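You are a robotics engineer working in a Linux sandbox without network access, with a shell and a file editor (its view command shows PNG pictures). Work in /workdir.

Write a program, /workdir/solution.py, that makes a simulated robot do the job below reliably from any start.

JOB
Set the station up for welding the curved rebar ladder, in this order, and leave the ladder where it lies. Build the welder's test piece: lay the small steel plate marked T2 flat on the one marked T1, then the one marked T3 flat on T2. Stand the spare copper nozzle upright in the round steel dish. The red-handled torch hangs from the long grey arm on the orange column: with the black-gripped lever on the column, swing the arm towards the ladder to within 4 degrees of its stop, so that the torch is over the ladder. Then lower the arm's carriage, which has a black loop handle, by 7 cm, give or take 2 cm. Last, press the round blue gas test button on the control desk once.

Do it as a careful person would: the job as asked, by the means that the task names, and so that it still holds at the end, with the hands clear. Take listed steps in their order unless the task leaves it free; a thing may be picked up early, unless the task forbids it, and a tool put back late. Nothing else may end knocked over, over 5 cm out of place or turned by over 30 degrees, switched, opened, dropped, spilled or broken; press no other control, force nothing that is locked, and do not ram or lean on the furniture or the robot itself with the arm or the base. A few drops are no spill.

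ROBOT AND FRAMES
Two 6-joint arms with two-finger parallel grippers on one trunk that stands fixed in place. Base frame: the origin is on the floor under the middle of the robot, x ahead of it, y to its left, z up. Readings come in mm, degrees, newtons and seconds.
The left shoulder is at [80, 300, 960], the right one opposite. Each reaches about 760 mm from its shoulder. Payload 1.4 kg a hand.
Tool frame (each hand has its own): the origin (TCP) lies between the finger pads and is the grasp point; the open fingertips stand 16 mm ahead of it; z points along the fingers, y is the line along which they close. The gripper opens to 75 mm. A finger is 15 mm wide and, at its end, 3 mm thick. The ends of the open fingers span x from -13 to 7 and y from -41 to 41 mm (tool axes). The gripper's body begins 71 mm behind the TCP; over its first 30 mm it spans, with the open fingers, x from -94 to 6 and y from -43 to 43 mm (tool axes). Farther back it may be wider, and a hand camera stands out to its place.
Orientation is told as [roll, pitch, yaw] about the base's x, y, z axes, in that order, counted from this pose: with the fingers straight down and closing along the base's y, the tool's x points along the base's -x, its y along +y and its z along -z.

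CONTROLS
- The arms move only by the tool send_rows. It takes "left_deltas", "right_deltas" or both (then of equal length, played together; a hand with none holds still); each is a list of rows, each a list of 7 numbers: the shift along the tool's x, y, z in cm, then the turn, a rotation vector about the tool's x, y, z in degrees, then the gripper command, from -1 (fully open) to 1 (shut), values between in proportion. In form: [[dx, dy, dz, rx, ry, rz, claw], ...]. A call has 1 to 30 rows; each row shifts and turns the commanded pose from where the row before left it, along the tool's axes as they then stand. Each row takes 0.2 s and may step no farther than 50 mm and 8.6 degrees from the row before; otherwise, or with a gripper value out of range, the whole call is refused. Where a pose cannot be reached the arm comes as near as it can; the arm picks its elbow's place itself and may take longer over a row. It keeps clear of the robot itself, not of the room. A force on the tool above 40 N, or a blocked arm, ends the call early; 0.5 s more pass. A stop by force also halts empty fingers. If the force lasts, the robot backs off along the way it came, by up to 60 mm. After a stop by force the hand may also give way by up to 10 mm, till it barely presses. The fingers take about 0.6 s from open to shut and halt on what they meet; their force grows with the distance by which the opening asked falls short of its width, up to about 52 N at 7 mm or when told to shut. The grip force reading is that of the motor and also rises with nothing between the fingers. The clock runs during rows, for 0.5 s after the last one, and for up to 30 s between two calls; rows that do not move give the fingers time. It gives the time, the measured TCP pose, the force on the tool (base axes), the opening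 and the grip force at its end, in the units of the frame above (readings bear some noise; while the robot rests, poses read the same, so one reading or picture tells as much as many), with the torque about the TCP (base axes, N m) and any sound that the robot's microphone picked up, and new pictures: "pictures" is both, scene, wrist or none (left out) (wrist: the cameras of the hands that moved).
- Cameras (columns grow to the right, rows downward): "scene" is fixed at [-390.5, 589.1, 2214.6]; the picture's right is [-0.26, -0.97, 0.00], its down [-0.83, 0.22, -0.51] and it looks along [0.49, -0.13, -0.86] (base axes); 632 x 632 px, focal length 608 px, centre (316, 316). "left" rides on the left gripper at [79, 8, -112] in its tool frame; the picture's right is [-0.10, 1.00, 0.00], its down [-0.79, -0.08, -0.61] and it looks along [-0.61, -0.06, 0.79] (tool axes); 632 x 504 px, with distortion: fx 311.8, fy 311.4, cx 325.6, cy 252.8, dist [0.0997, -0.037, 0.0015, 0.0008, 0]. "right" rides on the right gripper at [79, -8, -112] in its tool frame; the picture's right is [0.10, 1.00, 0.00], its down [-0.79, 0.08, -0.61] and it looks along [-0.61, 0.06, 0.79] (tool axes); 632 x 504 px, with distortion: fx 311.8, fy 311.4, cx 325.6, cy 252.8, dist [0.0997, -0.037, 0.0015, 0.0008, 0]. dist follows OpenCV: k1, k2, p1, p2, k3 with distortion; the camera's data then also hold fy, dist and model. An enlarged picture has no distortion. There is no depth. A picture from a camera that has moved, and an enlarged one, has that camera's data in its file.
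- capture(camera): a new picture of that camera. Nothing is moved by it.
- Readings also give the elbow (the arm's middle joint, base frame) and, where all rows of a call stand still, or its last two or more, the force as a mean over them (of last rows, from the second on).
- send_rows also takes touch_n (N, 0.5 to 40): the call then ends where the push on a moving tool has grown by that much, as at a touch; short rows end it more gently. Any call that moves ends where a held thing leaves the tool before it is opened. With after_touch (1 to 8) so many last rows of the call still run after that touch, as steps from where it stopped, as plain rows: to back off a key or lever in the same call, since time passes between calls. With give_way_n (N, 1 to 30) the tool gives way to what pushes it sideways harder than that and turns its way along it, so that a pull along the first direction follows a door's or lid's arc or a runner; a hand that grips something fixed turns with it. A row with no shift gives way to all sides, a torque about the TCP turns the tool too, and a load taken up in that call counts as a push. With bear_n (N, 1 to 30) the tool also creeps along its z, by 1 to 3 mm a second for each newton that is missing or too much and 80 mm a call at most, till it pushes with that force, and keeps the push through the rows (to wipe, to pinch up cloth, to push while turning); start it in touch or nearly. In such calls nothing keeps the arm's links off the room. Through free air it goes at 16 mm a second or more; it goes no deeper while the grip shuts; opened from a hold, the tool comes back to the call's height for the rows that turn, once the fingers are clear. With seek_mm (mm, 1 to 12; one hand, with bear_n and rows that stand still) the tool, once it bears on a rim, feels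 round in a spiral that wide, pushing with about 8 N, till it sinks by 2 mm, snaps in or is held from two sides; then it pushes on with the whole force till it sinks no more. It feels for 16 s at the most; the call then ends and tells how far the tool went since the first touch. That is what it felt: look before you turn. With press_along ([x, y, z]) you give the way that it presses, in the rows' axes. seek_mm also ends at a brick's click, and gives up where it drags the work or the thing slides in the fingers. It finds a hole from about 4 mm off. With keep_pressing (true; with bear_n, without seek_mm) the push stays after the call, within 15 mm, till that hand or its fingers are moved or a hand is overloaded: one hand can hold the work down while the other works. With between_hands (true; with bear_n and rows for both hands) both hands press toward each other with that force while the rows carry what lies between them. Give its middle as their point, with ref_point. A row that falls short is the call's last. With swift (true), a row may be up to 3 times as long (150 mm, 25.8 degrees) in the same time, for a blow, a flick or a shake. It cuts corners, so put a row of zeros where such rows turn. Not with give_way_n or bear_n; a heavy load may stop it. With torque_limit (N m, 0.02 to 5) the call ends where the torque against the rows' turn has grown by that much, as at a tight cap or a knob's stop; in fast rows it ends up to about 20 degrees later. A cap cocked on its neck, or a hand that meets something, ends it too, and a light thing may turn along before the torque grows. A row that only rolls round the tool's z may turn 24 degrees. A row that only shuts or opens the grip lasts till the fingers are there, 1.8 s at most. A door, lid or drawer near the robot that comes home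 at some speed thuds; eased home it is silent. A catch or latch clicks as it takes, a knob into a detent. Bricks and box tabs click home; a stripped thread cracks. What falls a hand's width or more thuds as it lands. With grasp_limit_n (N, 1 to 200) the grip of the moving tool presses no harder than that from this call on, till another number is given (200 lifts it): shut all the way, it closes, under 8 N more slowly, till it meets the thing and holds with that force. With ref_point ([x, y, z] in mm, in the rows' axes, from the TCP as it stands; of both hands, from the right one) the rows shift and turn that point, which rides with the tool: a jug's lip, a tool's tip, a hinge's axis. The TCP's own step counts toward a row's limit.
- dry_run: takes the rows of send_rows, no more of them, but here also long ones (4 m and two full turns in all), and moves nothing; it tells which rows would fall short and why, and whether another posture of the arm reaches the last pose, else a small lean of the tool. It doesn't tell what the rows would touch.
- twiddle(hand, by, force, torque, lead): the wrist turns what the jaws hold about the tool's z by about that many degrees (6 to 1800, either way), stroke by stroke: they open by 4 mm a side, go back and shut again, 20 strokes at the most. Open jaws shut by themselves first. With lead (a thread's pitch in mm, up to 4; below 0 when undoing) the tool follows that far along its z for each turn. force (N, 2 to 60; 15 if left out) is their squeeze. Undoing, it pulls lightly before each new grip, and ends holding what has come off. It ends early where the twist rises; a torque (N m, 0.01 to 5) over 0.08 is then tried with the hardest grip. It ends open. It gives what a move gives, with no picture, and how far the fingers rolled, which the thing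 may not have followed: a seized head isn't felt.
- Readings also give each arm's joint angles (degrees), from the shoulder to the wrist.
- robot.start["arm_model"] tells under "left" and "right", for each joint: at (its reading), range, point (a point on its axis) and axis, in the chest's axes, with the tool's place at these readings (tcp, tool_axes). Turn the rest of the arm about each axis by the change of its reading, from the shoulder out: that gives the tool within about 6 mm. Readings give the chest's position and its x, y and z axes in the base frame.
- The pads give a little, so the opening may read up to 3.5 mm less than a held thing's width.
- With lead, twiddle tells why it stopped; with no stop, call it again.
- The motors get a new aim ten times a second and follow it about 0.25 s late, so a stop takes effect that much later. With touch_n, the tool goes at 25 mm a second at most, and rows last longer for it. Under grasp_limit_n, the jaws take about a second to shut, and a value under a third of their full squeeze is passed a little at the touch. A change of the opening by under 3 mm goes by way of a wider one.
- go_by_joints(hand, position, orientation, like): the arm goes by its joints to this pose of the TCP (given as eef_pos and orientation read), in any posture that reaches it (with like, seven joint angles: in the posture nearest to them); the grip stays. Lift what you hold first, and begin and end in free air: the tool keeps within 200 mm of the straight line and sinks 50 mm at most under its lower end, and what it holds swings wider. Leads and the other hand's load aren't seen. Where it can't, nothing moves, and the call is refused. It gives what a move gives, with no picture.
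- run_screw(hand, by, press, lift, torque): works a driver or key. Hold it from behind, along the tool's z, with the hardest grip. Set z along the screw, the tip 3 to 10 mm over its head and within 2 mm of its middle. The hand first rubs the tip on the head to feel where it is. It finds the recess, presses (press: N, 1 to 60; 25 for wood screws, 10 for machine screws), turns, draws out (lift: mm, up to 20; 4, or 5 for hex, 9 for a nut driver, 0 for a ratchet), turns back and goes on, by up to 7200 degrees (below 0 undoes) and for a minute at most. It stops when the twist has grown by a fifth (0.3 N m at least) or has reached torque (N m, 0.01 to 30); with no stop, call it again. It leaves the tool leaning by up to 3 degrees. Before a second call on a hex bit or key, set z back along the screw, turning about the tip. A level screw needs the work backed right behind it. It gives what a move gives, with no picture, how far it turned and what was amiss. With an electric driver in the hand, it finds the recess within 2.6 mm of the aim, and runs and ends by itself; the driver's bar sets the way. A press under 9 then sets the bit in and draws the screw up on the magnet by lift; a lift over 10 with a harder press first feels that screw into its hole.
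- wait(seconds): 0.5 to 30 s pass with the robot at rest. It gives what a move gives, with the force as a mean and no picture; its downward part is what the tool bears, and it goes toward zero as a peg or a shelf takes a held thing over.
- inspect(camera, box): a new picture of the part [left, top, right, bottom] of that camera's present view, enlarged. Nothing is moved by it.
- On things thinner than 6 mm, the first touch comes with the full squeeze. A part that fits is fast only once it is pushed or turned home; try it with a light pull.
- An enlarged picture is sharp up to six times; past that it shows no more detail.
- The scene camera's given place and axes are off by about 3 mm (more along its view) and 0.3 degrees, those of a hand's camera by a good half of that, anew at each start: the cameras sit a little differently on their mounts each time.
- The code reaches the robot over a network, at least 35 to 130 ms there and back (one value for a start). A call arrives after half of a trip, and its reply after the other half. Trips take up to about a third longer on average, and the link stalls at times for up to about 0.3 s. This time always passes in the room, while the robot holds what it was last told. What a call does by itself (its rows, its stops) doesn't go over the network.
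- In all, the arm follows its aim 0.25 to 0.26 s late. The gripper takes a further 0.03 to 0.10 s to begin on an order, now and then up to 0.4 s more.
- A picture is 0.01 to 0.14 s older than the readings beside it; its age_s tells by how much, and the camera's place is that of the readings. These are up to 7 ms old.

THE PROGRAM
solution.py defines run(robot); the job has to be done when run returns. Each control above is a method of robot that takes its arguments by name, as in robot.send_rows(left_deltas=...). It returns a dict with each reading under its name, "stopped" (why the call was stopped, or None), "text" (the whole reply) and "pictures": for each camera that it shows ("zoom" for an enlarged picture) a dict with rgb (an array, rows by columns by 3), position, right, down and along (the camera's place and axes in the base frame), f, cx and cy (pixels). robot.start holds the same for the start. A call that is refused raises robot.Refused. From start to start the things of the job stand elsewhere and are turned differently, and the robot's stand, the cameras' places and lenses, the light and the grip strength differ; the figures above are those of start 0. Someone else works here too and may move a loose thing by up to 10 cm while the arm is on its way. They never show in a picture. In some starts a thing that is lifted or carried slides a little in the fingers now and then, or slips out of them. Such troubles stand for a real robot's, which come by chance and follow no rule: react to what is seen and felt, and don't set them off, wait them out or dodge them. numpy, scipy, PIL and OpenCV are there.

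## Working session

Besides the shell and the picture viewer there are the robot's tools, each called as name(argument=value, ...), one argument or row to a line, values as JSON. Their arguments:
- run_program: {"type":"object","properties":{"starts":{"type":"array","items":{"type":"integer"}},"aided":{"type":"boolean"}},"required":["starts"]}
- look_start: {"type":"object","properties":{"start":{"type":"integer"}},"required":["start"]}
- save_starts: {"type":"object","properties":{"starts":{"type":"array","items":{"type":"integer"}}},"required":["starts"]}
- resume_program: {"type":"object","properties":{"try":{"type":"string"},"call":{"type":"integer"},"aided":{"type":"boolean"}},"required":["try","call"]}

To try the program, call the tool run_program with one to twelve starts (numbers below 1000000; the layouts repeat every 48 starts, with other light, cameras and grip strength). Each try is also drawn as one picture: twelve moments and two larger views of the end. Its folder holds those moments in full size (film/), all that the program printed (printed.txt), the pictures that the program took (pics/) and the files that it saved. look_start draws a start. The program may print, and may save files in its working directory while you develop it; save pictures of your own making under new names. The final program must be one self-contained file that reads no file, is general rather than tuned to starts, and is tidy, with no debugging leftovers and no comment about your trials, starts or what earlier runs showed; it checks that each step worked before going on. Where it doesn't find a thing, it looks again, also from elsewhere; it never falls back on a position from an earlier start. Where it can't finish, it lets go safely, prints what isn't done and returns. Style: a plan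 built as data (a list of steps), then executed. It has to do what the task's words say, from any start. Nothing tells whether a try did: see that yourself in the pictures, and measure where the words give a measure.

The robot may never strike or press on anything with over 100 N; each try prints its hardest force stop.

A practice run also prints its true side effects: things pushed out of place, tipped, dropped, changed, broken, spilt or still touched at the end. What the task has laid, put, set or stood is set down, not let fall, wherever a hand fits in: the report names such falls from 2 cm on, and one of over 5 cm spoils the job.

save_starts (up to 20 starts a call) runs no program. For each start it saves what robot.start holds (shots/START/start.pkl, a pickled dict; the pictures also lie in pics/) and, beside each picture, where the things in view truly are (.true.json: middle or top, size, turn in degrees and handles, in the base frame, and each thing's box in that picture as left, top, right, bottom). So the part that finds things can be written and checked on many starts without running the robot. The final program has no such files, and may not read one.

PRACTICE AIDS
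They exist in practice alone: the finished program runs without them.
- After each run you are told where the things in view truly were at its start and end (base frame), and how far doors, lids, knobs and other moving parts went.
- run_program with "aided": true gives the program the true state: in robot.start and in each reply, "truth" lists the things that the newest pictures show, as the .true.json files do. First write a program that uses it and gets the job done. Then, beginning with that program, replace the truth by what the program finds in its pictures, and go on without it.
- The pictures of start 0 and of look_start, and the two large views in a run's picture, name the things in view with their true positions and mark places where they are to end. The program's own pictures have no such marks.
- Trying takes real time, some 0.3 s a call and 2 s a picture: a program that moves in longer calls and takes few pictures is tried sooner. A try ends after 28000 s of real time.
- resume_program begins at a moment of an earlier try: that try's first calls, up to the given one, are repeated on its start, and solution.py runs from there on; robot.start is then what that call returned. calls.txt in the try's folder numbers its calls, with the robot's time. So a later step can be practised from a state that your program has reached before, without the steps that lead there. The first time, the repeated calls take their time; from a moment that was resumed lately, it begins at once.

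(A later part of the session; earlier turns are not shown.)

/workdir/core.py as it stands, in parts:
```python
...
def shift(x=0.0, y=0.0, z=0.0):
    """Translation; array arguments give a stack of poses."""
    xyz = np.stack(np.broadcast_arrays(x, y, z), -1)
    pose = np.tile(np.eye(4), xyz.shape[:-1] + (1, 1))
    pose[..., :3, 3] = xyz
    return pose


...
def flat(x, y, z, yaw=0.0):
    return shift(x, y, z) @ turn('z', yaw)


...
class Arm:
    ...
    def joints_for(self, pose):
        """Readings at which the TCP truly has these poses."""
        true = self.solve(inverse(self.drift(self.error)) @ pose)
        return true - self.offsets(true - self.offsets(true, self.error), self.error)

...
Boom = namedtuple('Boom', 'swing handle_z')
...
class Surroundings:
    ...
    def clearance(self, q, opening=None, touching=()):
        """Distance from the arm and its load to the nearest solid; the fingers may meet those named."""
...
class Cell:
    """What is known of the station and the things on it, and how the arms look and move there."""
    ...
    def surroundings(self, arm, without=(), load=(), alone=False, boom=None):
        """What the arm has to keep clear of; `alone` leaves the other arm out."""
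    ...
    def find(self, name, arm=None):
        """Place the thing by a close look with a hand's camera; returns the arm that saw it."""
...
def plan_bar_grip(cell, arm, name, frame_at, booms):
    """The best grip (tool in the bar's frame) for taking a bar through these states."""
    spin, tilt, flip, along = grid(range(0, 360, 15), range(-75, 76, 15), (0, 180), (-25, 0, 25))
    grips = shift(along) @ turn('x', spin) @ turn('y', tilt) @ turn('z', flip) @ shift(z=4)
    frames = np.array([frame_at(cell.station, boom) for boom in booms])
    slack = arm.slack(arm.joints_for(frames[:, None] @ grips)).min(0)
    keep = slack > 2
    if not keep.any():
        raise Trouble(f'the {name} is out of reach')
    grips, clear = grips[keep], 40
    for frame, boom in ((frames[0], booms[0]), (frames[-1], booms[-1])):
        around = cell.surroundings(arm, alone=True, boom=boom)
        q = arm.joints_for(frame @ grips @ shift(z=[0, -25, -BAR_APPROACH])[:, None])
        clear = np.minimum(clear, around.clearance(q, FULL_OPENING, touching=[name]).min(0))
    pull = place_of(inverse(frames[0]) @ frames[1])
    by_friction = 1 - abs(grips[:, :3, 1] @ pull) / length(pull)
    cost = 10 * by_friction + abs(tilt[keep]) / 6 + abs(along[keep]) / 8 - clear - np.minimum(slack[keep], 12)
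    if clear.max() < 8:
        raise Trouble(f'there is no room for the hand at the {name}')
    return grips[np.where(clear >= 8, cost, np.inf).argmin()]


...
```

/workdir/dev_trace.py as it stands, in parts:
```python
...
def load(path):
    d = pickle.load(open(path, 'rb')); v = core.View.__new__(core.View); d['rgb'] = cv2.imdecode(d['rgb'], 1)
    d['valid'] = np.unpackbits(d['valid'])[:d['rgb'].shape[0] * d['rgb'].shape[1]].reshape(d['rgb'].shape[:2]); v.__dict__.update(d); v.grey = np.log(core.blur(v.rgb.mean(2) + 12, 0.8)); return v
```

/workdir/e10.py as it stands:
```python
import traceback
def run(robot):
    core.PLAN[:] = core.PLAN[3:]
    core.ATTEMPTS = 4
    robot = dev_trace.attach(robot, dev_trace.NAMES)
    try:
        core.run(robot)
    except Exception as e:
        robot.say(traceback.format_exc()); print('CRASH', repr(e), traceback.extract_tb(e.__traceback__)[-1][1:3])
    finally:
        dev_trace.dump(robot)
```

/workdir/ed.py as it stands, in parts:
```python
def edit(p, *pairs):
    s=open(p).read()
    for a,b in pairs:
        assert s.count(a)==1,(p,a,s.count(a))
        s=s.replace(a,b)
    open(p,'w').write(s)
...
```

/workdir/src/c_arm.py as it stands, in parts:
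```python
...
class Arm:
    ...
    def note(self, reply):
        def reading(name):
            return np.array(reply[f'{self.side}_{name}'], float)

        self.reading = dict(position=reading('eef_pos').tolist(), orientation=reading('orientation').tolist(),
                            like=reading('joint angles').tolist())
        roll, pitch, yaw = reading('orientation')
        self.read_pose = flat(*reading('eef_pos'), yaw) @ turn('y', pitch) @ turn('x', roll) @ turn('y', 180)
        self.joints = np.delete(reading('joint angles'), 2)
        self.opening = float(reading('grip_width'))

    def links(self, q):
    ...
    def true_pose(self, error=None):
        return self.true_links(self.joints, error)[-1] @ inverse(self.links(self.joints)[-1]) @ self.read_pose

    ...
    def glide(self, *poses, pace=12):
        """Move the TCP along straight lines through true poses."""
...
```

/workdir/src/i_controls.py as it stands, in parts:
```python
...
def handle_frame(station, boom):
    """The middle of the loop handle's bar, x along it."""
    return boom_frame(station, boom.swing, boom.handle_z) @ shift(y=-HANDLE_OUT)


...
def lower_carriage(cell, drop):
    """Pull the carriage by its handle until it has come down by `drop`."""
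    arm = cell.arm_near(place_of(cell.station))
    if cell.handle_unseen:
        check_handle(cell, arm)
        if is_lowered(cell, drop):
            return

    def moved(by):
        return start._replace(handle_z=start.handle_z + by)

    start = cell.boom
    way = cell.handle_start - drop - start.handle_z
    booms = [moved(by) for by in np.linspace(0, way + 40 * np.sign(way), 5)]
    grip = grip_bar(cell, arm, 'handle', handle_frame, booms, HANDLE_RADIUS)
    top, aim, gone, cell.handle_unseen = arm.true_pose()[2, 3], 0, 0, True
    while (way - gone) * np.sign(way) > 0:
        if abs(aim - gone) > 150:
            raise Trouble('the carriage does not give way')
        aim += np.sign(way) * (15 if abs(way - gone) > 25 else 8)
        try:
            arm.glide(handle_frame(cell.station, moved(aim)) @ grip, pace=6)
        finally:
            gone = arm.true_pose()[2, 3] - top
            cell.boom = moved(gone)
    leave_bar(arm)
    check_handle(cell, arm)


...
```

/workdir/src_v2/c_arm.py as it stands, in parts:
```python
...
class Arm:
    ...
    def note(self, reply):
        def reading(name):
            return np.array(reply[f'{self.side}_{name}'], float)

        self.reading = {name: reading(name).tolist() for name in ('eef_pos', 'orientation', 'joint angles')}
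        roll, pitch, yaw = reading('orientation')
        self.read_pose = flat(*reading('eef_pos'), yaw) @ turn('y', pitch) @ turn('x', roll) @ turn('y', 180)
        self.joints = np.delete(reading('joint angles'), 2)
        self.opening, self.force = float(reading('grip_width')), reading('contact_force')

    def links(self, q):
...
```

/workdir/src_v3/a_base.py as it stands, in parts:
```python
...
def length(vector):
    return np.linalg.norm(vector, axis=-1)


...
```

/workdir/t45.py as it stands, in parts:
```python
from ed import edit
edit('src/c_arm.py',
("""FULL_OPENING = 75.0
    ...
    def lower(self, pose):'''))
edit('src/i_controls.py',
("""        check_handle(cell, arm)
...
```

```bash
cd /workdir && cat > t47.py <<'E'
import re,sys,glob,numpy as np
runs=sys.argv[1:] or sorted(glob.glob('runs/02[3-9]*')+glob.glob('runs/03*'))
for run in runs:
    try: t=open(run+'/log.txt').read()
    except: continue
    i=t.find('\nlower_carriage')
    if i<0: continue
    t=t[i:]; g=re.search(r'\} grip_bar -> (<.*?>)',t)
    if not g: continue
    t2=t[g.end():t.find('see_boom',g.end())]
    lag=np.array([float(m) for m in re.findall(r'pace=6\) -> None off\[\S+,\S+,(\S+)\]',t2)])
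    F=np.array([[float(x) for x in m] for m in re.findall(r'F=\[(\S+), (\S+), (\S+)\]',t2)])
    if len(lag)<4: continue
    pos=re.search(r'pos=(\[.*?\])',t2)[1]
    k=np.argmax(np.diff(lag)<11)
    print(run[5:].ljust(13),g[1].ljust(30),pos,'still at %.0f, then %.0f; end %.0f'%(lag[k],lag[k+1],lag[-1]),'F %.0f max %.0f'%(np.linalg.norm(F[k+1]),np.linalg.norm(F,axis=1).max()), 'STOP' if 'RAISED' in t2 else '')
E
python3 t47.py
```

```text
023_start1    <25.0 4.0 -0.0 y-180 t90.0>    [437.7, 680.4, 1264.0] still at 62, then 69; end 94 F 18 max 20 
023_start10   <25.0 4.0 -0.0 y-180 t90.0>    [424.4, 678.7, 1271.3] still at 56, then 66; end 90 F 12 max 17 
023_start11   <1.0 3.9 -0.0 y-15 t90.0>      [702.7, 112.9, 1261.3] still at 44, then 50; end 79 F 25 max 27 
023_start12   <25.0 4.0 -0.0 y-180 t90.0>    [242.4, 764.5, 1266.8] still at 72, then 78; end 105 F 24 max 24 
023_start18   <25.0 4.0 -0.0 y-180 t90.0>    [445.7, 671.9, 1256.9] still at 58, then 67; end 92 F 17 max 17 
023_start8    <25.0 4.0 -0.0 y-180 t90.0>    [434.4, 663.8, 1263.7] still at 60, then 66; end 88 F 17 max 18 
027_start18   <25.0 4.0 -0.0 y-180 t90.0>    [449.3, 671.4, 1257.1] still at 58, then 64; end 89 F 16 max 21 
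027_start27   <25.0 4.0 -0.0 y-180 t90.0>    [449.7, 674.0, 1253.0] still at 60, then 66; end 91 F 15 max 18 
027_start28   <25.0 4.0 -0.0 y-180 t90.0>    [259.4, 672.9, 1253.0] still at 61, then 67; end 83 F 22 max 25 
029_start13   <1.0 3.9 -0.0 y-15 t90.0>      [699.2, 107.2, 1259.3] still at 44, then 51; end 78 F 26 max 27 
029_start14   <25.0 4.0 -0.0 y-180 t90.0>    [430.0, 666.1, 1271.4] still at 56, then 65; end 91 F 16 max 17 
029_start2    <25.0 4.0 -0.0 y-180 t90.0>    [262.5, 776.8, 1244.9] still at 58, then 68; end 92 F 23 max 29 
029_start27   <25.0 4.0 -0.0 y-180 t90.0>    [450.6, 673.6, 1253.0] still at 58, then 64; end 89 F 14 max 17 
029_start4    <25.0 4.0 -0.0 y-180 t90.0>    [390.5, 716.5, 1261.4] still at 69, then 75; end 101 F 19 max 19 
029_start5    <1.0 3.9 -0.0 y-15 t90.0>      [683.4, 115.5, 1282.7] still at 43, then 48; end 68 F 23 max 27 
030_start15   <-25.0 4.0 -0.0 y0 t90.0>      [691.0, 129.9, 1255.2] still at 45, then 55; end 91 F 24 max 24 
030_start16   <0.0 4.0 -0.0 y0 t90.0>        [694.9, 182.0, 1271.4] still at 54, then 58; end 86 F 24 max 25 
030_start17   <25.0 4.0 -0.0 y-180 t90.0>    [249.3, 771.3, 1258.6] still at 72, then 76; end 97 F 24 max 25 
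030_start19   <-24.0 3.9 -0.0 y-15 t90.0>    [695.5, 131.0, 1251.1] still at 42, then 50; end 51 F 33 max 33 STOP
030_start20   <25.0 4.0 -0.0 y-180 t90.0>    [398.1, 716.9, 1259.2] still at 59, then 70; end 94 F 20 max 20 
030_start21   <25.0 4.0 -0.0 y0 t90.0>       [242.8, 762.7, 1259.5] still at 73, then 80; end 105 F 24 max 25 
031_start19   <-24.0 3.9 -0.0 y-15 t90.0>    [695.6, 127.2, 1251.4] still at 45, then 49; end 67 F 27 max 34 
031_start22   <25.0 4.0 -0.0 y-180 t90.0>    [397.2, 717.6, 1253.4] still at 71, then 78; end 104 F 22 max 22 
031_start23   <25.0 4.0 -0.0 y0 t90.0>       [603.2, 619.6, 1241.4] still at 43, then 54; end 79 F 24 max 24 
031_start24   <25.0 4.0 -0.0 y-180 t90.0>    [397.3, 725.3, 1260.2] still at 61, then 72; end 99 F 21 max 21 
031_start25   <0.0 4.0 -0.0 y0 t90.0>        [715.7, 188.5, 1248.6] still at 46, then 52; end 76 F 23 max 26 
031_start26   <25.0 4.0 -0.0 y-180 t90.0>    [229.1, 763.7, 1280.7] still at 61, then 72; end 90 F 25 max 27 
032_start28   <25.0 4.0 -0.0 y-180 t90.0>    [259.9, 672.4, 1253.0] still at 60, then 67; end 86 F 21 max 23 
032_start29   <25.0 4.0 -0.0 y-180 t90.0>    [253.9, 769.4, 1248.8] still at 70, then 74; end 94 F 25 max 27 
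032_start30   <25.0 4.0 -0.0 y-180 t90.0>    [222.1, 760.6, 1285.1] still at 72, then 78; end 101 F 23 max 28 
032_start31   <1.0 3.9 -0.0 y-15 t90.0>      [701.5, 111.0, 1257.4] still at 33, then 42; end 67 F 28 max 31 
032_start32   <25.0 4.0 -0.0 y-180 t90.0>    [435.0, 669.1, 1271.5] still at 59, then 65; end 86 F 17 max 19 
032_start33   <25.0 4.0 -0.0 y-180 t90.0>    [431.6, 669.9, 1264.4] still at 58, then 67; end 92 F 18 max 18 
032_start34   <25.0 4.0 -0.0 y-180 t90.0>    [406.8, 659.7, 1288.0] still at 58, then 63; end 76 F 21 max 23 
032_start35   <25.0 4.0 -0.0 y-180 t90.0>    [442.3, 665.0, 1260.6] still at 59, then 66; end 90 F 15 max 17 
034_start102  <25.0 4.0 -0.0 y-180 t90.0>    [256.8, 763.3, 1243.6] still at 71, then 76; end 97 F 23 max 26 
034_start103  <25.0 4.0 -0.0 y-180 t90.0>    [412.6, 724.3, 1249.2] still at 68, then 73; end 95 F 19 max 20 
```

```bash
cd /workdir && python3 - <<'E'
from ed import edit
edit('src/i_controls.py',
("""    slack = arm.slack(arm.joints_for(frames[:, None] @ grips)).min(0)
    keep = slack > 2
""","""    postures = arm.joints_for(frames[:, None] @ grips)
    slack, stretched = arm.slack(postures).min(0), np.maximum(70 - postures[..., 2].min(0), 0)
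    keep = slack > 2
"""),
("""    cost = 10 * by_friction + abs(tilt[keep]) / 6 + abs(along[keep]) / 8 - clear - np.minimum(slack[keep], 12)
""","""    cost = 10 * by_friction - clear + (abs(tilt) / 6 + abs(along) / 8 + 0.7 * stretched - np.minimum(slack, 12))[keep]
"""))
E
./mk.sh e10.py; cat > t48.py <<'E'
import pickle,numpy as np,core,importlib.util,sys
from core import *
np.set_printoptions(precision=1,suppress=True,linewidth=170)
sp=importlib.util.spec_from_file_location('old','fallback_solution.py'); old=importlib.util.module_from_spec(sp); sp.loader.exec_module(old)
class R:
    Refused=Exception
    def __init__(s): s.start=pickle.load(open('shots/0/start.pkl','rb'))
    def go_by_joints(s,**k): return s.start
for st in [(909,321,-45),(867,200,-45),(875,269,-45),(620,811,0),(272,954,0),(473,860,0),(420,910,0),(281,860,0)]:
    cell=Cell(R()); cell.station=flat(st[0],st[1],0,st[2]); arm=cell.arms[0]
    for name,fr,booms in (('lever',lever_frame,[Boom(s,1250) for s in np.linspace(25,-8,5)]),('handle',handle_frame,[Boom(0,z) for z in np.linspace(1250,1140,5)])):
        out=[]
        for f in (old.plan_bar_grip,plan_bar_grip):
            g=f(cell,arm,name,fr,booms); q=arm.joints_for(fr(cell.station,booms[0])@g)
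            cl=min(cell.surroundings(arm,alone=True,boom=b).clearance(arm.joints_for(fr(cell.station,b)@g@shift(z=[0,-25,-55])),75,touching=[name]).min() for b in (booms[0],booms[-1]))
            out.append(f'{q} cl {cl:.0f}')
        print(st,name,out[0],'SAME' if out[0]==out[1] else '-> '+out[1])
E
python3 t48.py
```

```text
(909, 321, -45) lever [13.3 53.4 55.6 -5.9 97.  84. ] cl 32 SAME
(909, 321, -45) handle [  9.5  45.3  34.   10.7 127.5  90. ] cl 27 -> [  4.3  38.3  59.5 -22.9 106.3  81.7] cl 22
(867, 200, -45) lever [ 26.5  54.   54.3  -4.4 109.8  87.1] cl 32 SAME
(867, 200, -45) handle [ 21.3  41.9  40.1   8.  124.3  90. ] cl 27 -> [ 19.   33.7  67.5 -28.1 120.4  77.3] cl 22
(875, 269, -45) lever [ 20.   55.6  38.8  22.3 105.   81.3] cl 32 -> [ 19.5  48.   65.1  -9.9 103.   85.4] cl 32
(875, 269, -45) handle [ 18.2  43.3  37.7   9.  136.2  90. ] cl 26 -> [ 10.8  31.   71.5 -28.1 112.5  79.9] cl 22
(620, 811, 0) lever [-27.2  40.4  64.5  14.   88.2  80.5] cl 35 SAME
(620, 811, 0) handle [-22.1  30.8  58.5   0.8 140.9  90. ] cl 29 -> [-29.3  20.9  73.   -3.9 118.7  90. ] cl 27
(272, 954, 0) lever [-50.2  21.2  74.   50.8 121.6  37.9] cl 30 SAME
(272, 954, 0) handle [-59.4  -0.3  98.2  -7.8 103.6 -90. ] cl 31 SAME
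(473, 860, 0) lever [-42.7  18.6  97.3   4.2  74.7  72.8] cl 35 SAME
(473, 860, 0) handle [-28.2  18.4  76.4  -4.8 134.8 -90. ] cl 31 SAME
(420, 910, 0) lever [-45.4  17.8  89.4  20.6  91.4  64.5] cl 32 SAME
(420, 910, 0) handle [-38.   14.3  81.7  -6.  125.  -90. ] cl 31 SAME
(281, 860, 0) lever [-53.6  -2.9 104.7  36.9  92.3  51.8] cl 32 SAME
(281, 860, 0) handle [-47.7 -15.6 111.2  -5.6 115.3 -90. ] cl 31 SAME
```

run_program(
  starts=[39,19,25,23],
  aided=true,
)

```text
start 39: the program ran to its end; ended at 343 s after 156 calls; force stops 4, the hardest at 45 N; side effects: none; picture: runs/038_start39/film.png
truly, at the start (base frame, mm): steel test coupon middle [556.0, -256.0, 905.0], turned 52.0 degrees; steel test coupon middle [465.0, -309.0, 905.0], turned -163.0 degrees; steel test coupon middle [326.0, -554.0, 905.0], turned -37.0 degrees; copper gas nozzle middle [38.0, -711.0, 936.0], turned 117.0 degrees; steel parts dish middle [271.0, -718.0, 921.0], turned -93.0 degrees; torch swing lever middle [902.0, 303.0, 1192.0], turned to 25.0 degrees (shut 0.0, open 32.0); torch lift carriage middle [875.0, 268.0, 1257.0], slid to 90.0 (shut -8.0, open 100.0); gas test button middle [561.0, 323.0, 930.0], slid to -0.0 (shut 0.0, open 5.0); curved rebar ladder middle [742.0, -1301.0, 913.0], turned 135.0 degrees; bend button middle [496.0, 388.0, 930.0], slid to -0.0 (shut 0.0, open 5.0); current dial middle [559.0, 452.0, 941.0], turned to 0.0 degrees (shut 0.0, open 240.0); weld button middle [626.0, 258.0, 930.0], slid to -0.0 (shut 0.0, open 5.0); welder switch middle [494.0, 517.0, 938.0], turned to 0.0 degrees (shut 0.0, open 76.0); clamp valve knob middle [624.0, 387.0, 938.0], turned to 0.0 degrees (shut 0.0, open 76.0); main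 switch middle [429.0, 582.0, 938.0], turned to 0.0 degrees (shut 0.0, open 76.0); pusher valve knob middle [689.0, 322.0, 938.0], turned to 0.0 degrees (shut 0.0, open 76.0)
truly, at the end (base frame, mm): steel test coupon middle [556.0, -256.0, 905.0], turned 52.0 degrees; steel test coupon middle [465.0, -309.0, 905.0], turned -163.0 degrees; steel test coupon middle [326.0, -554.0, 905.0], turned -37.0 degrees; copper gas nozzle middle [38.0, -711.0, 936.0], turned 117.0 degrees; steel parts dish middle [271.0, -718.0, 921.0], turned -93.0 degrees; torch swing lever middle [900.0, 306.0, 1192.0], turned to 0.0 degrees (shut 0.0, open 32.0); torch lift carriage middle [861.0, 285.0, 1245.0], slid to 77.6 (shut -8.0, open 100.0); gas test button middle [561.0, 323.0, 930.0], slid to -0.0 (shut 0.0, open 5.0); curved rebar ladder middle [742.0, -1301.0, 913.0], turned 135.0 degrees; emergency stop button middle [304.0, 587.0, 960.0], slid to 0.0 (shut 0.0, open 7.0); return button middle [431.0, 453.0, 930.0], slid to -0.0 (shut 0.0, open 5.0); main switch middle [429.0, 582.0, 938.0], turned to 0.0 degrees (shut 0.0, open 76.0); ammeter needle middle [440.0, 619.0, 988.0], turned to -0.0 degrees (shut 0.0, open 270.0); air gauge needle middle [383.0, 675.0, 988.0], turned to -0.0 degrees (shut 0.0, open 270.0); bend button middle [496.0, 388.0, 930.0], slid to -0.0 (shut 0.0, open 5.0); welder switch middle [494.0, 517.0, 938.0], turned to 0.0 degrees (shut 0.0, open 76.0)
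truly, parts that move: torch swing lever turns from 0 (shut) to 32 (open) degrees: 25 at the start, -0 to 25 on the way, 0 at the end; torch lift carriage slides from -8 (shut) to 100 (open) mm: 90 at the start, 77.6 to 90 on the way, 77.6 at the end; gas test button slides from 0 (shut) to 5 (open) mm: -0 at the start, -0 to -0 on the way, -0 at the end; bend button slides from 0 (shut) to 5 (open) mm: -0 at the start, -0 to -0 on the way, -0 at the end; current dial turns from 0 (shut) to 240 (open) degrees: 0 at the start, 0 to 0 on the way, 0 at the end; weld button slides from 0 (shut) to 5 (open) mm: -0 at the start, -0 to -0 on the way, -0 at the end; welder switch turns from 0 (shut) to 76 (open) degrees: 0 at the start, 0 to 0 on the way, 0 at the end; clamp valve knob turns from 0 (shut) to 76 (open) degrees: 0 at the start, 0 to 0 on the way, 0 at the end
lower the carriage: the left arm was stopped: stopped in row 2 (left hand): the force on the tool passed its limit at 42 N (the readings are from after the stop); the commanded pose is now the measured one
lower the carriage: the left arm was stopped: stopped in row 3 (left hand): the force on the tool passed its limit at 41 N (the readings are from after the stop); the commanded pose is now the measured one
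lower the carriage: the left arm was stopped: stopped in row 3 (left hand): the force on the tool passed its limit at 45 N (the readings are from after the stop); the commanded pose is now the measured one
lower the carriage: the left arm was stopped: stopped in row 3 (left hand): the force on the tool passed its limit at 42 N (the readings are from after the stop); the commanded pose is now the measured one
not done: lower the carriage
not done: press the gas test button

start 19: the program ran to its end; ended at 229 s after 114 calls; force stops 0; side effects: none; picture: runs/038_start19/film.png
truly, at the start (base frame, mm): steel test coupon middle [457.0, -533.0, 905.0], turned -71.0 degrees; steel test coupon middle [375.0, -583.0, 905.0], turned 93.0 degrees; steel test coupon middle [282.0, -648.0, 905.0], turned -2.0 degrees; copper gas nozzle middle [13.0, -892.0, 936.0], turned -17.0 degrees; steel parts dish middle [109.0, -827.0, 921.0], turned -38.0 degrees; torch swing lever middle [867.0, 197.0, 1192.0], turned to 25.0 degrees (shut 0.0, open 32.0); torch lift carriage middle [840.0, 162.0, 1257.0], slid to 90.0 (shut -8.0, open 100.0); curved rebar ladder middle [707.0, -1407.0, 913.0], turned 135.0 degrees; return button middle [395.0, 347.0, 930.0], slid to -0.0 (shut 0.0, open 5.0); welder switch middle [459.0, 411.0, 938.0], turned to 0.0 degrees (shut 0.0, open 76.0); emergency stop button middle [269.0, 481.0, 960.0], slid to 0.0 (shut 0.0, open 7.0); current dial middle [524.0, 346.0, 941.0], turned to 0.0 degrees (shut 0.0, open 240.0); ribbed cross bar middle [335.0, -723.0, 904.0], turned -133.0 degrees; main switch middle [394.0, 476.0, 938.0], turned to 0.0 degrees (shut 0.0, open 76.0); ribbed cross bar middle [365.0, -735.0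, 904.0], turned -134.0 degrees; clamp valve knob middle [589.0, 281.0, 938.0], turned to 0.0 degrees (shut 0.0, open 76.0)
truly, at the end (base frame, mm): steel test coupon middle [457.0, -533.0, 905.0], turned -71.0 degrees; steel test coupon middle [375.0, -583.0, 905.0], turned 93.0 degrees; steel test coupon middle [282.0, -648.0, 905.0], turned -2.0 degrees; copper gas nozzle middle [13.0, -892.0, 936.0], turned -17.0 degrees; steel parts dish middle [109.0, -827.0, 921.0], turned -38.0 degrees; torch swing lever middle [865.0, 200.0, 1192.0], turned to 0.0 degrees (shut 0.0, open 32.0); torch lift carriage middle [826.0, 179.0, 1184.0], slid to 17.2 (shut -8.0, open 100.0); gas test button middle [525.0, 217.0, 930.0], slid to -0.0 (shut 0.0, open 5.0); curved rebar ladder middle [707.0, -1407.0, 913.0], turned 135.0 degrees; emergency stop button middle [269.0, 481.0, 960.0], slid to 0.0 (shut 0.0, open 7.0); air gauge needle middle [348.0, 569.0, 988.0], turned to -0.0 degrees (shut 0.0, open 270.0); ammeter needle middle [404.0, 513.0, 988.0], turned to -0.0 degrees (shut 0.0, open 270.0); main switch middle [394.0, 476.0, 938.0], turned to 0.0 degrees (shut 0.0, open 76.0); return button middle [395.0, 347.0, 930.0], slid to -0.0 (shut 0.0, open 5.0); air supply lever middle [167.0, 611.0, 893.0], turned to 0.0 degrees (shut 0.0, open 90.0); welder switch middle [459.0, 411.0, 938.0], turned to 0.0 degrees (shut 0.0, open 76.0)
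truly, parts that move: torch swing lever turns from 0 (shut) to 32 (open) degrees: 25 at the start, -0 to 25 on the way, 0 at the end; torch lift carriage slides from -8 (shut) to 100 (open) mm: 90 at the start, 17.2 to 90 on the way, 17.2 at the end; return button slides from 0 (shut) to 5 (open) mm: -0 at the start, -0 to -0 on the way, -0 at the end; welder switch turns from 0 (shut) to 76 (open) degrees: 0 at the start, 0 to 0 on the way, 0 at the end; emergency stop button slides from 0 (shut) to 7 (open) mm: 0 at the start, 0 to 0 on the way, 0 at the end; current dial turns from 0 (shut) to 240 (open) degrees: 0 at the start, 0 to 0 on the way, 0 at the end; main switch turns from 0 (shut) to 76 (open) degrees: 0 at the start, 0 to 0 on the way, 0 at the end; clamp valve knob turns from 0 (shut) to 76 (open) degrees: 0 at the start, 0 to 0 on the way, 0 at the end

start 25: the program ran to its end; ended at 229 s after 115 calls; force stops 0; side effects: none; picture: runs/038_start25/film.png
truly, at the start (base frame, mm): steel test coupon middle [590.0, -311.0, 905.0], turned -85.0 degrees; steel test coupon middle [471.0, -380.0, 905.0], turned -92.0 degrees; steel test coupon middle [387.0, -439.0, 905.0], turned -174.0 degrees; copper gas nozzle middle [50.0, -732.0, 936.0], turned 39.0 degrees; steel parts dish middle [230.0, -572.0, 921.0], turned 85.0 degrees; torch swing lever middle [867.0, 268.0, 1192.0], turned to 25.0 degrees (shut 0.0, open 32.0); torch lift carriage middle [840.0, 233.0, 1257.0], slid to 90.0 (shut -8.0, open 100.0); gas test button middle [525.0, 288.0, 930.0], slid to -0.0 (shut 0.0, open 5.0); return button middle [395.0, 418.0, 930.0], slid to -0.0 (shut 0.0, open 5.0); bend button middle [460.0, 353.0, 930.0],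 slid to -0.0 (shut 0.0, open 5.0); welder switch middle [459.0, 482.0, 938.0], turned to 0.0 degrees (shut 0.0, open 76.0); current dial middle [524.0, 416.0, 941.0], turned to 0.0 degrees (shut 0.0, open 240.0); emergency stop button middle [269.0, 552.0, 960.0], slid to 0.0 (shut 0.0, open 7.0); main switch middle [394.0, 547.0, 938.0], turned to 0.0 degrees (shut 0.0, open 76.0); clamp valve knob middle [589.0, 351.0, 938.0], turned to 0.0 degrees (shut 0.0, open 76.0); weld button middle [590.0, 223.0, 930.0], slid to -0.0 (shut 0.0, open 5.0)
truly, at the end (base frame, mm): steel test coupon middle [590.0, -311.0, 905.0], turned -85.0 degrees; steel test coupon middle [471.0, -380.0, 905.0], turned -92.0 degrees; steel test coupon middle [387.0, -439.0, 905.0], turned -174.0 degrees; copper gas nozzle middle [50.0, -732.0, 936.0], turned 39.0 degrees; steel parts dish middle [230.0, -572.0, 921.0], turned 85.0 degrees; torch swing lever middle [865.0, 270.0, 1192.0], turned to 0.0 degrees (shut 0.0, open 32.0); torch lift carriage middle [826.0, 250.0, 1186.0], slid to 18.3 (shut -8.0, open 100.0); gas test button middle [525.0, 288.0, 930.0], slid to -0.0 (shut 0.0, open 5.0); curved rebar ladder middle [707.0, -1336.0, 913.0], turned 135.0 degrees; emergency stop button middle [269.0, 552.0, 960.0], slid to 0.0 (shut 0.0, open 7.0); return button middle [395.0, 418.0, 930.0], slid to -0.0 (shut 0.0, open 5.0); main switch middle [394.0, 547.0, 938.0], turned to 0.0 degrees (shut 0.0, open 76.0); ammeter needle middle [404.0, 584.0, 988.0], turned to -0.0 degrees (shut 0.0, open 270.0); air gauge needle middle [348.0, 640.0, 988.0], turned to -0.0 degrees (shut 0.0, open 270.0); welder switch middle [459.0, 482.0, 938.0], turned to 0.0 degrees (shut 0.0, open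 76.0); bend button middle [460.0, 353.0, 930.0], slid to -0.0 (shut 0.0, open 5.0)
truly, parts that move: torch swing lever turns from 0 (shut) to 32 (open) degrees: 25 at the start, -0 to 25 on the way, 0 at the end; torch lift carriage slides from -8 (shut) to 100 (open) mm: 90 at the start, 18.3 to 90 on the way, 18.3 at the end; gas test button slides from 0 (shut) to 5 (open) mm: -0 at the start, -0 to 5 on the way, -0 at the end; return button slides from 0 (shut) to 5 (open) mm: -0 at the start, -0 to -0 on the way, -0 at the end; bend button slides from 0 (shut) to 5 (open) mm: -0 at the start, -0 to -0 on the way, -0 at the end; welder switch turns from 0 (shut) to 76 (open) degrees: 0 at the start, 0 to 0 on the way, 0 at the end; current dial turns from 0 (shut) to 240 (open) degrees: 0 at the start, 0 to 0 on the way, 0 at the end; emergency stop button slides from 0 (shut) to 7 (open) mm: 0 at the start, 0 to 0 on the way, 0 at the end

start 23: the program ran to its end; ended at 229 s after 109 calls; force stops 0; side effects: none; picture: runs/038_start23/film.png
truly, at the start (base frame, mm): steel test coupon middle [690.0, 128.0, 905.0], turned -136.0 degrees; steel test coupon middle [705.0, -96.0, 905.0], turned 48.0 degrees; steel test coupon middle [715.0, -197.0, 905.0], turned 5.0 degrees; copper gas nozzle middle [712.0, -556.0, 936.0], turned 111.0 degrees; steel parts dish middle [721.0, -380.0, 921.0], turned 16.0 degrees; torch swing lever middle [623.0, 802.0, 1192.0], turned to 25.0 degrees (shut 0.0, open 32.0); torch lift carriage middle [629.0, 759.0, 1257.0], slid to 90.0 (shut -8.0, open 100.0); gas test button middle [368.0, 575.0, 930.0], slid to -0.0 (shut 0.0, open 5.0); curved rebar ladder middle [1645.0, -445.0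, 913.0], turned 180.0 degrees; weld button middle [460.0, 575.0, 930.0], slid to -0.0 (shut 0.0, open 5.0); bend button middle [276.0, 575.0, 930.0], slid to -0.0 (shut 0.0, open 5.0); return button middle [184.0, 575.0, 930.0], slid to -0.0 (shut 0.0, open 5.0); clamp valve knob middle [368.0, 665.0, 938.0], turned to 0.0 degrees (shut 0.0, open 76.0); pusher valve knob middle [460.0, 665.0, 938.0], turned to 0.0 degrees (shut 0.0, open 76.0); current dial middle [276.0, 665.0, 941.0], turned to 0.0 degrees (shut 0.0, open 240.0); welder switch middle [184.0, 665.0, 938.0], turned to 0.0 degrees (shut 0.0, open 76.0)
truly, at the end (base frame, mm): steel test coupon middle [690.0, 128.0, 905.0], turned -136.0 degrees; steel test coupon middle [705.0, -96.0, 905.0], turned 48.0 degrees; steel test coupon middle [715.0, -197.0, 905.0], turned 5.0 degrees; copper gas nozzle middle [712.0, -556.0, 936.0], turned 111.0 degrees; steel parts dish middle [721.0, -380.0, 921.0], turned 16.0 degrees; torch swing lever middle [620.0, 803.0, 1192.0], turned to 0.0 degrees (shut 0.0, open 32.0); torch lift carriage middle [607.0, 761.0, 1187.0], slid to 20.0 (shut -8.0, open 100.0); gas test button middle [368.0, 575.0, 930.0], slid to -0.0 (shut 0.0, open 5.0); curved rebar ladder middle [1645.0, -445.0, 913.0], turned 180.0 degrees; return button middle [184.0, 575.0, 930.0], slid to -0.0 (shut 0.0, open 5.0); bend button middle [276.0, 575.0, 930.0], slid to -0.0 (shut 0.0, open 5.0); welder switch middle [184.0, 665.0, 938.0], turned to 0.0 degrees (shut 0.0, open 76.0); current dial middle [276.0, 665.0, 941.0], turned to 0.0 degrees (shut 0.0, open 240.0); main switch middle [92.0, 665.0, 938.0], turned to 0.0 degrees (shut 0.0, open 76.0); clamp valve knob middle [368.0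, 665.0, 938.0], turned to 0.0 degrees (shut 0.0, open 76.0); weld button middle [460.0, 575.0, 930.0], slid to -0.0 (shut 0.0, open 5.0)
truly, parts that move: torch swing lever turns from 0 (shut) to 32 (open) degrees: 25 at the start, -0 to 25 on the way, 0 at the end; torch lift carriage slides from -8 (shut) to 100 (open) mm: 90 at the start, 20 to 90 on the way, 20 at the end; gas test button slides from 0 (shut) to 5 (open) mm: -0 at the start, -0 to 5 on the way, -0 at the end; weld button slides from 0 (shut) to 5 (open) mm: -0 at the start, -0 to -0 on the way, -0 at the end; bend button slides from 0 (shut) to 5 (open) mm: -0 at the start, -0 to -0 on the way, -0 at the end; return button slides from 0 (shut) to 5 (open) mm: -0 at the start, -0 to -0 on the way, -0 at the end; clamp valve knob turns from 0 (shut) to 76 (open) degrees: 0 at the start, 0 to 0 on the way, 0 at the end; pusher valve knob turns from 0 (shut) to 76 (open) degrees: 0 at the start, 0 to 0 on the way, 0 at the end
```

```bash
cd /workdir && python3 t47.py runs/038*; grep -h RAISED runs/038*/log.txt | cut -c1-200
```

```text
038_start19   <-24.0 3.7 1.0 y-15 t75.5>     [693.3, 127.4, 1249.5] still at 27, then 29; end 48 F 28 max 33 
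038_start23   <-24.0 3.9 -0.0 y-15 t90.0>    [561.1, 634.0, 1239.5] still at 47, then 55; end 75 F 25 max 28 
038_start25   <-24.0 3.7 1.0 y-15 t75.5>     [704.1, 208.3, 1248.4] still at 17, then 28; end 52 F 28 max 32 
 glide(left <732.5 254.5 1221.9 y-77 t75.5> pace=6) RAISED Trouble('the left arm was stopped: stopped in row 2 (left hand): the force on the tool passed its limit at 42 N (the readings are from after 
lower_carriage( 70 ) RAISED Trouble('the left arm was stopped: stopped in row 2 (left hand): the force on the tool passed its limit at 42 N (the readings are from after the stop); the commanded pose i
 glide(left <732.5 254.5 1219.6 y-77 t75.5> pace=6) RAISED Trouble('the left arm was stopped: stopped in row 3 (left hand): the force on the tool passed its limit at 41 N (the readings are from after 
lower_carriage( 70 ) RAISED Trouble('the left arm was stopped: stopped in row 3 (left hand): the force on the tool passed its limit at 41 N (the readings are from after the stop); the commanded pose i
 glide(left <732.5 254.5 1215.5 y-77 t75.5> pace=6) RAISED Trouble('the left arm was stopped: stopped in row 3 (left hand): the force on the tool passed its limit at 45 N (the readings are from after 
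lower_carriage( 70 ) RAISED Trouble('the left arm was stopped: stopped in row 3 (left hand): the force on the tool passed its limit at 45 N (the readings are from after the stop); the commanded pose i
 glide(left <732.5 254.5 1212.3 y-77 t75.5> pace=6) RAISED Trouble('the left arm was stopped: stopped in row 3 (left hand): the force on the tool passed its limit at 42 N (the readings are from after 
lower_carriage( 70 ) RAISED Trouble('the left arm was stopped: stopped in row 3 (left hand): the force on the tool passed its limit at 42 N (the readings are from after the stop); the commanded pose i
```

```bash
cd /workdir && for r in 038_start39 038_start19; do awk '/^lower_carriage/{f=1} f' runs/$r/log.txt | awk '/} grip_bar/{f=1} /recover|see_boom/{f=0} f' | cut -c1-130 | sed 's/left joints allow.*//' | grep '^#.*left rows' | cut -c1-100| head -16 ; echo; done
python3 - <<'E'
from ed import edit
edit('src/c_arm.py',
("""        self.opening = float(reading('grip_width'))
""","""        self.opening, self.force = float(reading('grip_width')), reading('contact_force')
"""))
edit('src/i_controls.py',
('''    """Pull the carriage by its handle until it has come down by `drop`."""''','''    """Pull the carriage by its handle until it has come down by `drop`, giving way to strong sideways force."""'''),
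("""    top, aim, gone, cell.handle_unseen = arm.true_pose()[2, 3], 0, 0, True
""","""    top, aim, gone, aside, cell.handle_unseen = arm.true_pose()[2, 3], 0, 0, np.zeros(2), True
"""),
("""        aim += np.sign(way) * (15 if abs(way - gone) > 25 else 8)
        try:
            arm.glide(handle_frame(cell.station, moved(aim)) @ grip, pace=6)
        finally:
            gone = arm.true_pose()[2, 3] - top
            cell.boom = moved(gone)
""","""        aim += np.sign(way) * (11 if abs(way - gone) > 25 else 8)
        try:
            arm.glide(shift(*aside) @ handle_frame(cell.station, moved(aim)) @ grip, pace=6)
        finally:
            gone = arm.true_pose()[2, 3] - top
            cell.boom = moved(gone)
        bearable = min(0.4 * abs(aim - gone), 20) + 2
        aside += 0.15 * arm.force[:2] * (1 - bearable / max(length(arm.force[:2]), bearable))
"""))
E
./mk.sh e10.py; grep -n "^def shift" -A8 src/a_base.py
```

```text
#76 t=150.1 left rows=3 pos=[738.5, 239.1, 1247.6] F=[25.7, -2.5, 11.1] w=15.7 g=53.8 stop=None  
#77 t=151.1 left rows=3 pos=[739.3, 238.1, 1244.9] F=[3.6, -0.5, -0.2] w=15.6 g=54.5 stop=stopped in
#100 t=207.9 left rows=3 pos=[737.1, 238.1, 1244.5] F=[26.0, -3.6, 9.2] w=15.8 g=54.4 stop=None  
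#101 t=209.1 left rows=3 pos=[738.0, 236.7, 1240.1] F=[2.2, 0.3, -0.2] w=15.8 g=54.2 stop=stopped in
#124 t=266.0 left rows=3 pos=[738.0, 237.3, 1240.5] F=[23.1, -2.8, 10.4] w=16.0 g=54.2 stop=None  
#125 t=267.2 left rows=3 pos=[738.9, 237.0, 1237.8] F=[4.4, -0.4, 0.2] w=16.1 g=54.8 stop=stopped in
#148 t=324.4 left rows=3 pos=[737.4, 236.7, 1237.5] F=[22.0, -2.2, 10.7] w=15.6 g=53.8 stop=None  
#149 t=325.4 left rows=3 pos=[738.2, 236.6, 1234.9] F=[7.5, -1.2, 3.5] w=15.6 g=53.5 stop=stopped in

#72 t=139.5 left rows=3 pos=[693.3, 127.4, 1249.5] F=[18.7, -5.4, 8.3] w=15.8 g=52.9 stop=None  
#73 t=140.6 left rows=3 pos=[693.0, 127.5, 1246.6] F=[25.1, -5.8, 13.0] w=15.8 g=52.8 stop=None  
#74 t=141.8 left rows=3 pos=[693.0, 127.2, 1233.7] F=[23.7, -4.5, 13.6] w=15.8 g=52.8 stop=None  
#75 t=143.0 left rows=3 pos=[693.0, 127.1, 1222.6] F=[24.2, -4.9, 12.6] w=15.8 g=52.4 stop=None  
#76 t=144.2 left rows=3 pos=[693.1, 126.9, 1211.0] F=[25.9, -4.2, 14.2] w=15.8 g=53.0 stop=None  
#77 t=145.4 left rows=3 pos=[692.6, 127.0, 1198.1] F=[27.3, -6.1, 14.5] w=15.8 g=52.8 stop=None  
#78 t=146.4 left rows=2 pos=[692.6, 126.9, 1193.1] F=[27.6, -5.1, 14.3] w=15.8 g=53.1 stop=None  
#79 t=147.3 left rows=2 pos=[692.6, 126.9, 1185.8] F=[29.0, -6.8, 13.3] w=15.8 g=52.7 stop=None  
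#80 t=148.3 left rows=2 pos=[692.6, 127.0, 1182.0] F=[27.0, -4.6, 14.4] w=15.8 g=52.8 stop=None  
#81 t=149.3 left rows=2 pos=[692.7, 126.7, 1175.5] F=[26.1, -5.6, 14.8] w=15.8 g=53.0 stop=None  
#82 t=151.2 left rows=6 pos=[692.8, 126.8, 1178.0] F=[9.9, -2.3, 0.8] w=15.8 g=52.8 stop=None  
#83 t=152.5 left rows=2 pos=[692.9, 128.2, 1178.6] F=[1.9, 0.0, 0.1] w=74.7 g=0.2 stop=None  
#84 t=154.1 left rows=5 pos=[642.5, 120.2, 1152.0] F=[6.0, -1.9, -0.4] w=74.7 g=0.0 stop=None  

31:def shift(x=0.0, y=0.0, z=0.0):
32-    """Translation; array arguments give a stack of poses."""
33-    xyz = np.stack(np.broadcast_arrays(x, y, z), -1)
34-    pose = np.tile(np.eye(4), xyz.shape[:-1] + (1, 1))
35-    pose[..., :3, 3] = xyz
36-    return pose
37-
38-
39-def turn(axis, angle):
```

run_program(
  starts=[39,19,21],
  aided=true,
)

```text
start 39: the program ran to its end; ended at 251 s after 127 calls; force stops 0; side effects: none; picture: runs/039_start39/film.png
truly, at the start (base frame, mm): steel test coupon middle [556.0, -256.0, 905.0], turned 52.0 degrees; steel test coupon middle [465.0, -309.0, 905.0], turned -163.0 degrees; steel test coupon middle [326.0, -554.0, 905.0], turned -37.0 degrees; copper gas nozzle middle [38.0, -711.0, 936.0], turned 117.0 degrees; steel parts dish middle [271.0, -718.0, 921.0], turned -93.0 degrees; torch swing lever middle [902.0, 303.0, 1192.0], turned to 25.0 degrees (shut 0.0, open 32.0); torch lift carriage middle [875.0, 268.0, 1257.0], slid to 90.0 (shut -8.0, open 100.0); gas test button middle [561.0, 323.0, 930.0], slid to -0.0 (shut 0.0, open 5.0); curved rebar ladder middle [742.0, -1301.0, 913.0], turned 135.0 degrees; bend button middle [496.0, 388.0, 930.0], slid to -0.0 (shut 0.0, open 5.0); current dial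 middle [559.0, 452.0, 941.0], turned to 0.0 degrees (shut 0.0, open 240.0); weld button middle [626.0, 258.0, 930.0], slid to -0.0 (shut 0.0, open 5.0); welder switch middle [494.0, 517.0, 938.0], turned to 0.0 degrees (shut 0.0, open 76.0); clamp valve knob middle [624.0, 387.0, 938.0], turned to 0.0 degrees (shut 0.0, open 76.0); main switch middle [429.0, 582.0, 938.0], turned to 0.0 degrees (shut 0.0, open 76.0); pusher valve knob middle [689.0, 322.0, 938.0], turned to 0.0 degrees (shut 0.0, open 76.0)
truly, at the end (base frame, mm): steel test coupon middle [556.0, -256.0, 905.0], turned 52.0 degrees; steel test coupon middle [465.0, -309.0, 905.0], turned -163.0 degrees; steel test coupon middle [326.0, -554.0, 905.0], turned -37.0 degrees; copper gas nozzle middle [38.0, -711.0, 936.0], turned 117.0 degrees; steel parts dish middle [271.0, -718.0, 921.0], turned -93.0 degrees; torch swing lever middle [900.0, 306.0, 1192.0], turned to 0.0 degrees (shut 0.0, open 32.0); torch lift carriage middle [861.0, 285.0, 1185.0], slid to 17.6 (shut -8.0, open 100.0); gas test button middle [561.0, 323.0, 930.0], slid to -0.0 (shut 0.0, open 5.0); curved rebar ladder middle [742.0, -1301.0, 913.0], turned 135.0 degrees; emergency stop button middle [304.0, 587.0, 960.0], slid to 0.0 (shut 0.0, open 7.0); return button middle [431.0, 453.0, 930.0], slid to -0.0 (shut 0.0, open 5.0); main switch middle [429.0, 582.0, 938.0], turned to 0.0 degrees (shut 0.0, open 76.0); ammeter needle middle [440.0, 619.0, 988.0], turned to -0.0 degrees (shut 0.0, open 270.0); air gauge needle middle [383.0, 675.0, 988.0], turned to -0.0 degrees (shut 0.0, open 270.0); bend button middle [496.0, 388.0, 930.0], slid to -0.0 (shut 0.0, open 5.0); welder switch middle [494.0, 517.0, 938.0], turned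 to 0.0 degrees (shut 0.0, open 76.0)
truly, parts that move: torch swing lever turns from 0 (shut) to 32 (open) degrees: 25 at the start, -0 to 25 on the way, 0 at the end; torch lift carriage slides from -8 (shut) to 100 (open) mm: 90 at the start, 17.6 to 90 on the way, 17.6 at the end; gas test button slides from 0 (shut) to 5 (open) mm: -0 at the start, -0 to 5 on the way, -0 at the end; bend button slides from 0 (shut) to 5 (open) mm: -0 at the start, -0 to -0 on the way, -0 at the end; current dial turns from 0 (shut) to 240 (open) degrees: 0 at the start, 0 to 0 on the way, 0 at the end; weld button slides from 0 (shut) to 5 (open) mm: -0 at the start, -0 to -0 on the way, -0 at the end; welder switch turns from 0 (shut) to 76 (open) degrees: 0 at the start, 0 to 0 on the way, 0 at the end; clamp valve knob turns from 0 (shut) to 76 (open) degrees: 0 at the start, 0 to 0 on the way, 0 at the end

start 19: the program ran to its end; ended at 231 s after 117 calls; force stops 0; side effects: none; picture: runs/039_start19/film.png
truly, at the start (base frame, mm): steel test coupon middle [457.0, -533.0, 905.0], turned -71.0 degrees; steel test coupon middle [375.0, -583.0, 905.0], turned 93.0 degrees; steel test coupon middle [282.0, -648.0, 905.0], turned -2.0 degrees; copper gas nozzle middle [13.0, -892.0, 936.0], turned -17.0 degrees; steel parts dish middle [109.0, -827.0, 921.0], turned -38.0 degrees; torch swing lever middle [867.0, 197.0, 1192.0], turned to 25.0 degrees (shut 0.0, open 32.0); torch lift carriage middle [840.0, 162.0, 1257.0], slid to 90.0 (shut -8.0, open 100.0); curved rebar ladder middle [707.0, -1407.0, 913.0], turned 135.0 degrees; return button middle [395.0, 347.0, 930.0], slid to -0.0 (shut 0.0, open 5.0); welder switch middle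 [459.0, 411.0, 938.0], turned to 0.0 degrees (shut 0.0, open 76.0); emergency stop button middle [269.0, 481.0, 960.0], slid to 0.0 (shut 0.0, open 7.0); current dial middle [524.0, 346.0, 941.0], turned to 0.0 degrees (shut 0.0, open 240.0); ribbed cross bar middle [335.0, -723.0, 904.0], turned -133.0 degrees; main switch middle [394.0, 476.0, 938.0], turned to 0.0 degrees (shut 0.0, open 76.0); ribbed cross bar middle [365.0, -735.0, 904.0], turned -134.0 degrees; clamp valve knob middle [589.0, 281.0, 938.0], turned to 0.0 degrees (shut 0.0, open 76.0)
truly, at the end (base frame, mm): steel test coupon middle [457.0, -533.0, 905.0], turned -71.0 degrees; steel test coupon middle [375.0, -583.0, 905.0], turned 93.0 degrees; steel test coupon middle [282.0, -648.0, 905.0], turned -2.0 degrees; copper gas nozzle middle [13.0, -892.0, 936.0], turned -17.0 degrees; steel parts dish middle [109.0, -827.0, 921.0], turned -38.0 degrees; torch swing lever middle [865.0, 200.0, 1192.0], turned to 0.0 degrees (shut 0.0, open 32.0); torch lift carriage middle [826.0, 179.0, 1188.0], slid to 20.9 (shut -8.0, open 100.0); gas test button middle [525.0, 217.0, 930.0], slid to -0.0 (shut 0.0, open 5.0); curved rebar ladder middle [707.0, -1407.0, 913.0], turned 135.0 degrees; emergency stop button middle [269.0, 481.0, 960.0], slid to 0.0 (shut 0.0, open 7.0); air gauge needle middle [348.0, 569.0, 988.0], turned to -0.0 degrees (shut 0.0, open 270.0); ammeter needle middle [404.0, 513.0, 988.0], turned to -0.0 degrees (shut 0.0, open 270.0); main switch middle [394.0, 476.0, 938.0], turned to 0.0 degrees (shut 0.0, open 76.0); return button middle [395.0, 347.0, 930.0], slid to -0.0 (shut 0.0, open 5.0); air supply lever middle [167.0, 611.0, 893.0], turned to 0.0 degrees (shut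 0.0, open 90.0); welder switch middle [459.0, 411.0, 938.0], turned to 0.0 degrees (shut 0.0, open 76.0)
truly, parts that move: torch swing lever turns from 0 (shut) to 32 (open) degrees: 25 at the start, -0 to 25 on the way, 0 at the end; torch lift carriage slides from -8 (shut) to 100 (open) mm: 90 at the start, 20.9 to 90 on the way, 20.9 at the end; return button slides from 0 (shut) to 5 (open) mm: -0 at the start, -0 to -0 on the way, -0 at the end; welder switch turns from 0 (shut) to 76 (open) degrees: 0 at the start, 0 to 0 on the way, 0 at the end; emergency stop button slides from 0 (shut) to 7 (open) mm: 0 at the start, 0 to 0 on the way, 0 at the end; current dial turns from 0 (shut) to 240 (open) degrees: 0 at the start, 0 to 0 on the way, 0 at the end; main switch turns from 0 (shut) to 76 (open) degrees: 0 at the start, 0 to 0 on the way, 0 at the end; clamp valve knob turns from 0 (shut) to 76 (open) degrees: 0 at the start, 0 to 0 on the way, 0 at the end

start 21: the program ran to its end; ended at 224 s after 116 calls; force stops 0; side effects: none; picture: runs/039_start21/film.png
truly, at the start (base frame, mm): steel test coupon middle [625.0, 136.0, 905.0], turned 25.0 degrees; steel test coupon middle [614.0, 46.0, 905.0], turned -79.0 degrees; steel test coupon middle [451.0, -74.0, 905.0], turned 113.0 degrees; copper gas nozzle middle [504.0, -441.0, 936.0], turned 43.0 degrees; steel parts dish middle [522.0, -262.0, 921.0], turned 124.0 degrees; torch swing lever middle [273.0, 952.0, 1192.0], turned to 25.0 degrees (shut 0.0, open 32.0); torch lift carriage middle [279.0, 909.0, 1257.0], slid to 90.0 (shut -8.0, open 100.0); gas test button middle [18.0, 725.0, 930.0], slid to -0.0 (shut 0.0, open 5.0); curved rebar ladder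 middle [1295.0, -295.0, 913.0], turned 180.0 degrees; wire brush middle [605.0, 460.0, 920.0], turned -87.0 degrees; spanner middle [665.0, 390.0, 904.0], turned -96.0 degrees
truly, at the end (base frame, mm): steel test coupon middle [625.0, 136.0, 905.0], turned 25.0 degrees; steel test coupon middle [614.0, 46.0, 905.0], turned -79.0 degrees; steel test coupon middle [451.0, -74.0, 905.0], turned 113.0 degrees; copper gas nozzle middle [504.0, -441.0, 936.0], turned 43.0 degrees; steel parts dish middle [522.0, -262.0, 921.0], turned 124.0 degrees; torch swing lever middle [270.0, 953.0, 1192.0], turned to 0.0 degrees (shut 0.0, open 32.0); torch lift carriage middle [257.0, 911.0, 1190.0], slid to 22.7 (shut -8.0, open 100.0); gas test button middle [18.0, 725.0, 930.0], slid to -0.0 (shut 0.0, open 5.0); curved rebar ladder middle [1295.0, -295.0, 913.0], turned 180.0 degrees; weld button middle [110.0, 725.0, 930.0], slid to -0.0 (shut 0.0, open 5.0); wire brush middle [605.0, 460.0, 920.0], turned -87.0 degrees; pusher valve knob middle [110.0, 815.0, 938.0], turned to 0.0 degrees (shut 0.0, open 76.0); torch arm middle [336.0, 852.0, 1274.0], slid to 100.0 (shut 0.0, open 220.0); spanner middle [665.0, 390.0, 904.0], turned -96.0 degrees; clamp valve knob middle [18.0, 815.0, 938.0], turned to 0.0 degrees (shut 0.0, open 76.0)
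truly, parts that move: torch swing lever turns from 0 (shut) to 32 (open) degrees: 25 at the start, -0 to 25 on the way, 0 at the end; torch lift carriage slides from -8 (shut) to 100 (open) mm: 90 at the start, 22.7 to 90 on the way, 22.7 at the end; gas test button slides from 0 (shut) to 5 (open) mm: -0 at the start, -0 to 5 on the way, -0 at the end; weld button slides from 0 (shut) to 5 (open) mm: -0 at the start, -0 to -0 on the way, -0 at the end; pusher valve knob turns from 0 (shut) to 76 (open) degrees: 0 at the start, 0 to 0 on the way, 0 at the end; clamp valve knob turns from 0 (shut) to 76 (open) degrees: 0 at the start, 0 to 0 on the way, 0 at the end; bend button slides from 0 (shut) to 5 (open) mm: -0 at the start, -0 to -0 on the way, -0 at the end; return button slides from 0 (shut) to 5 (open) mm: -0 at the start, -0 to -0 on the way, -0 at the end
```

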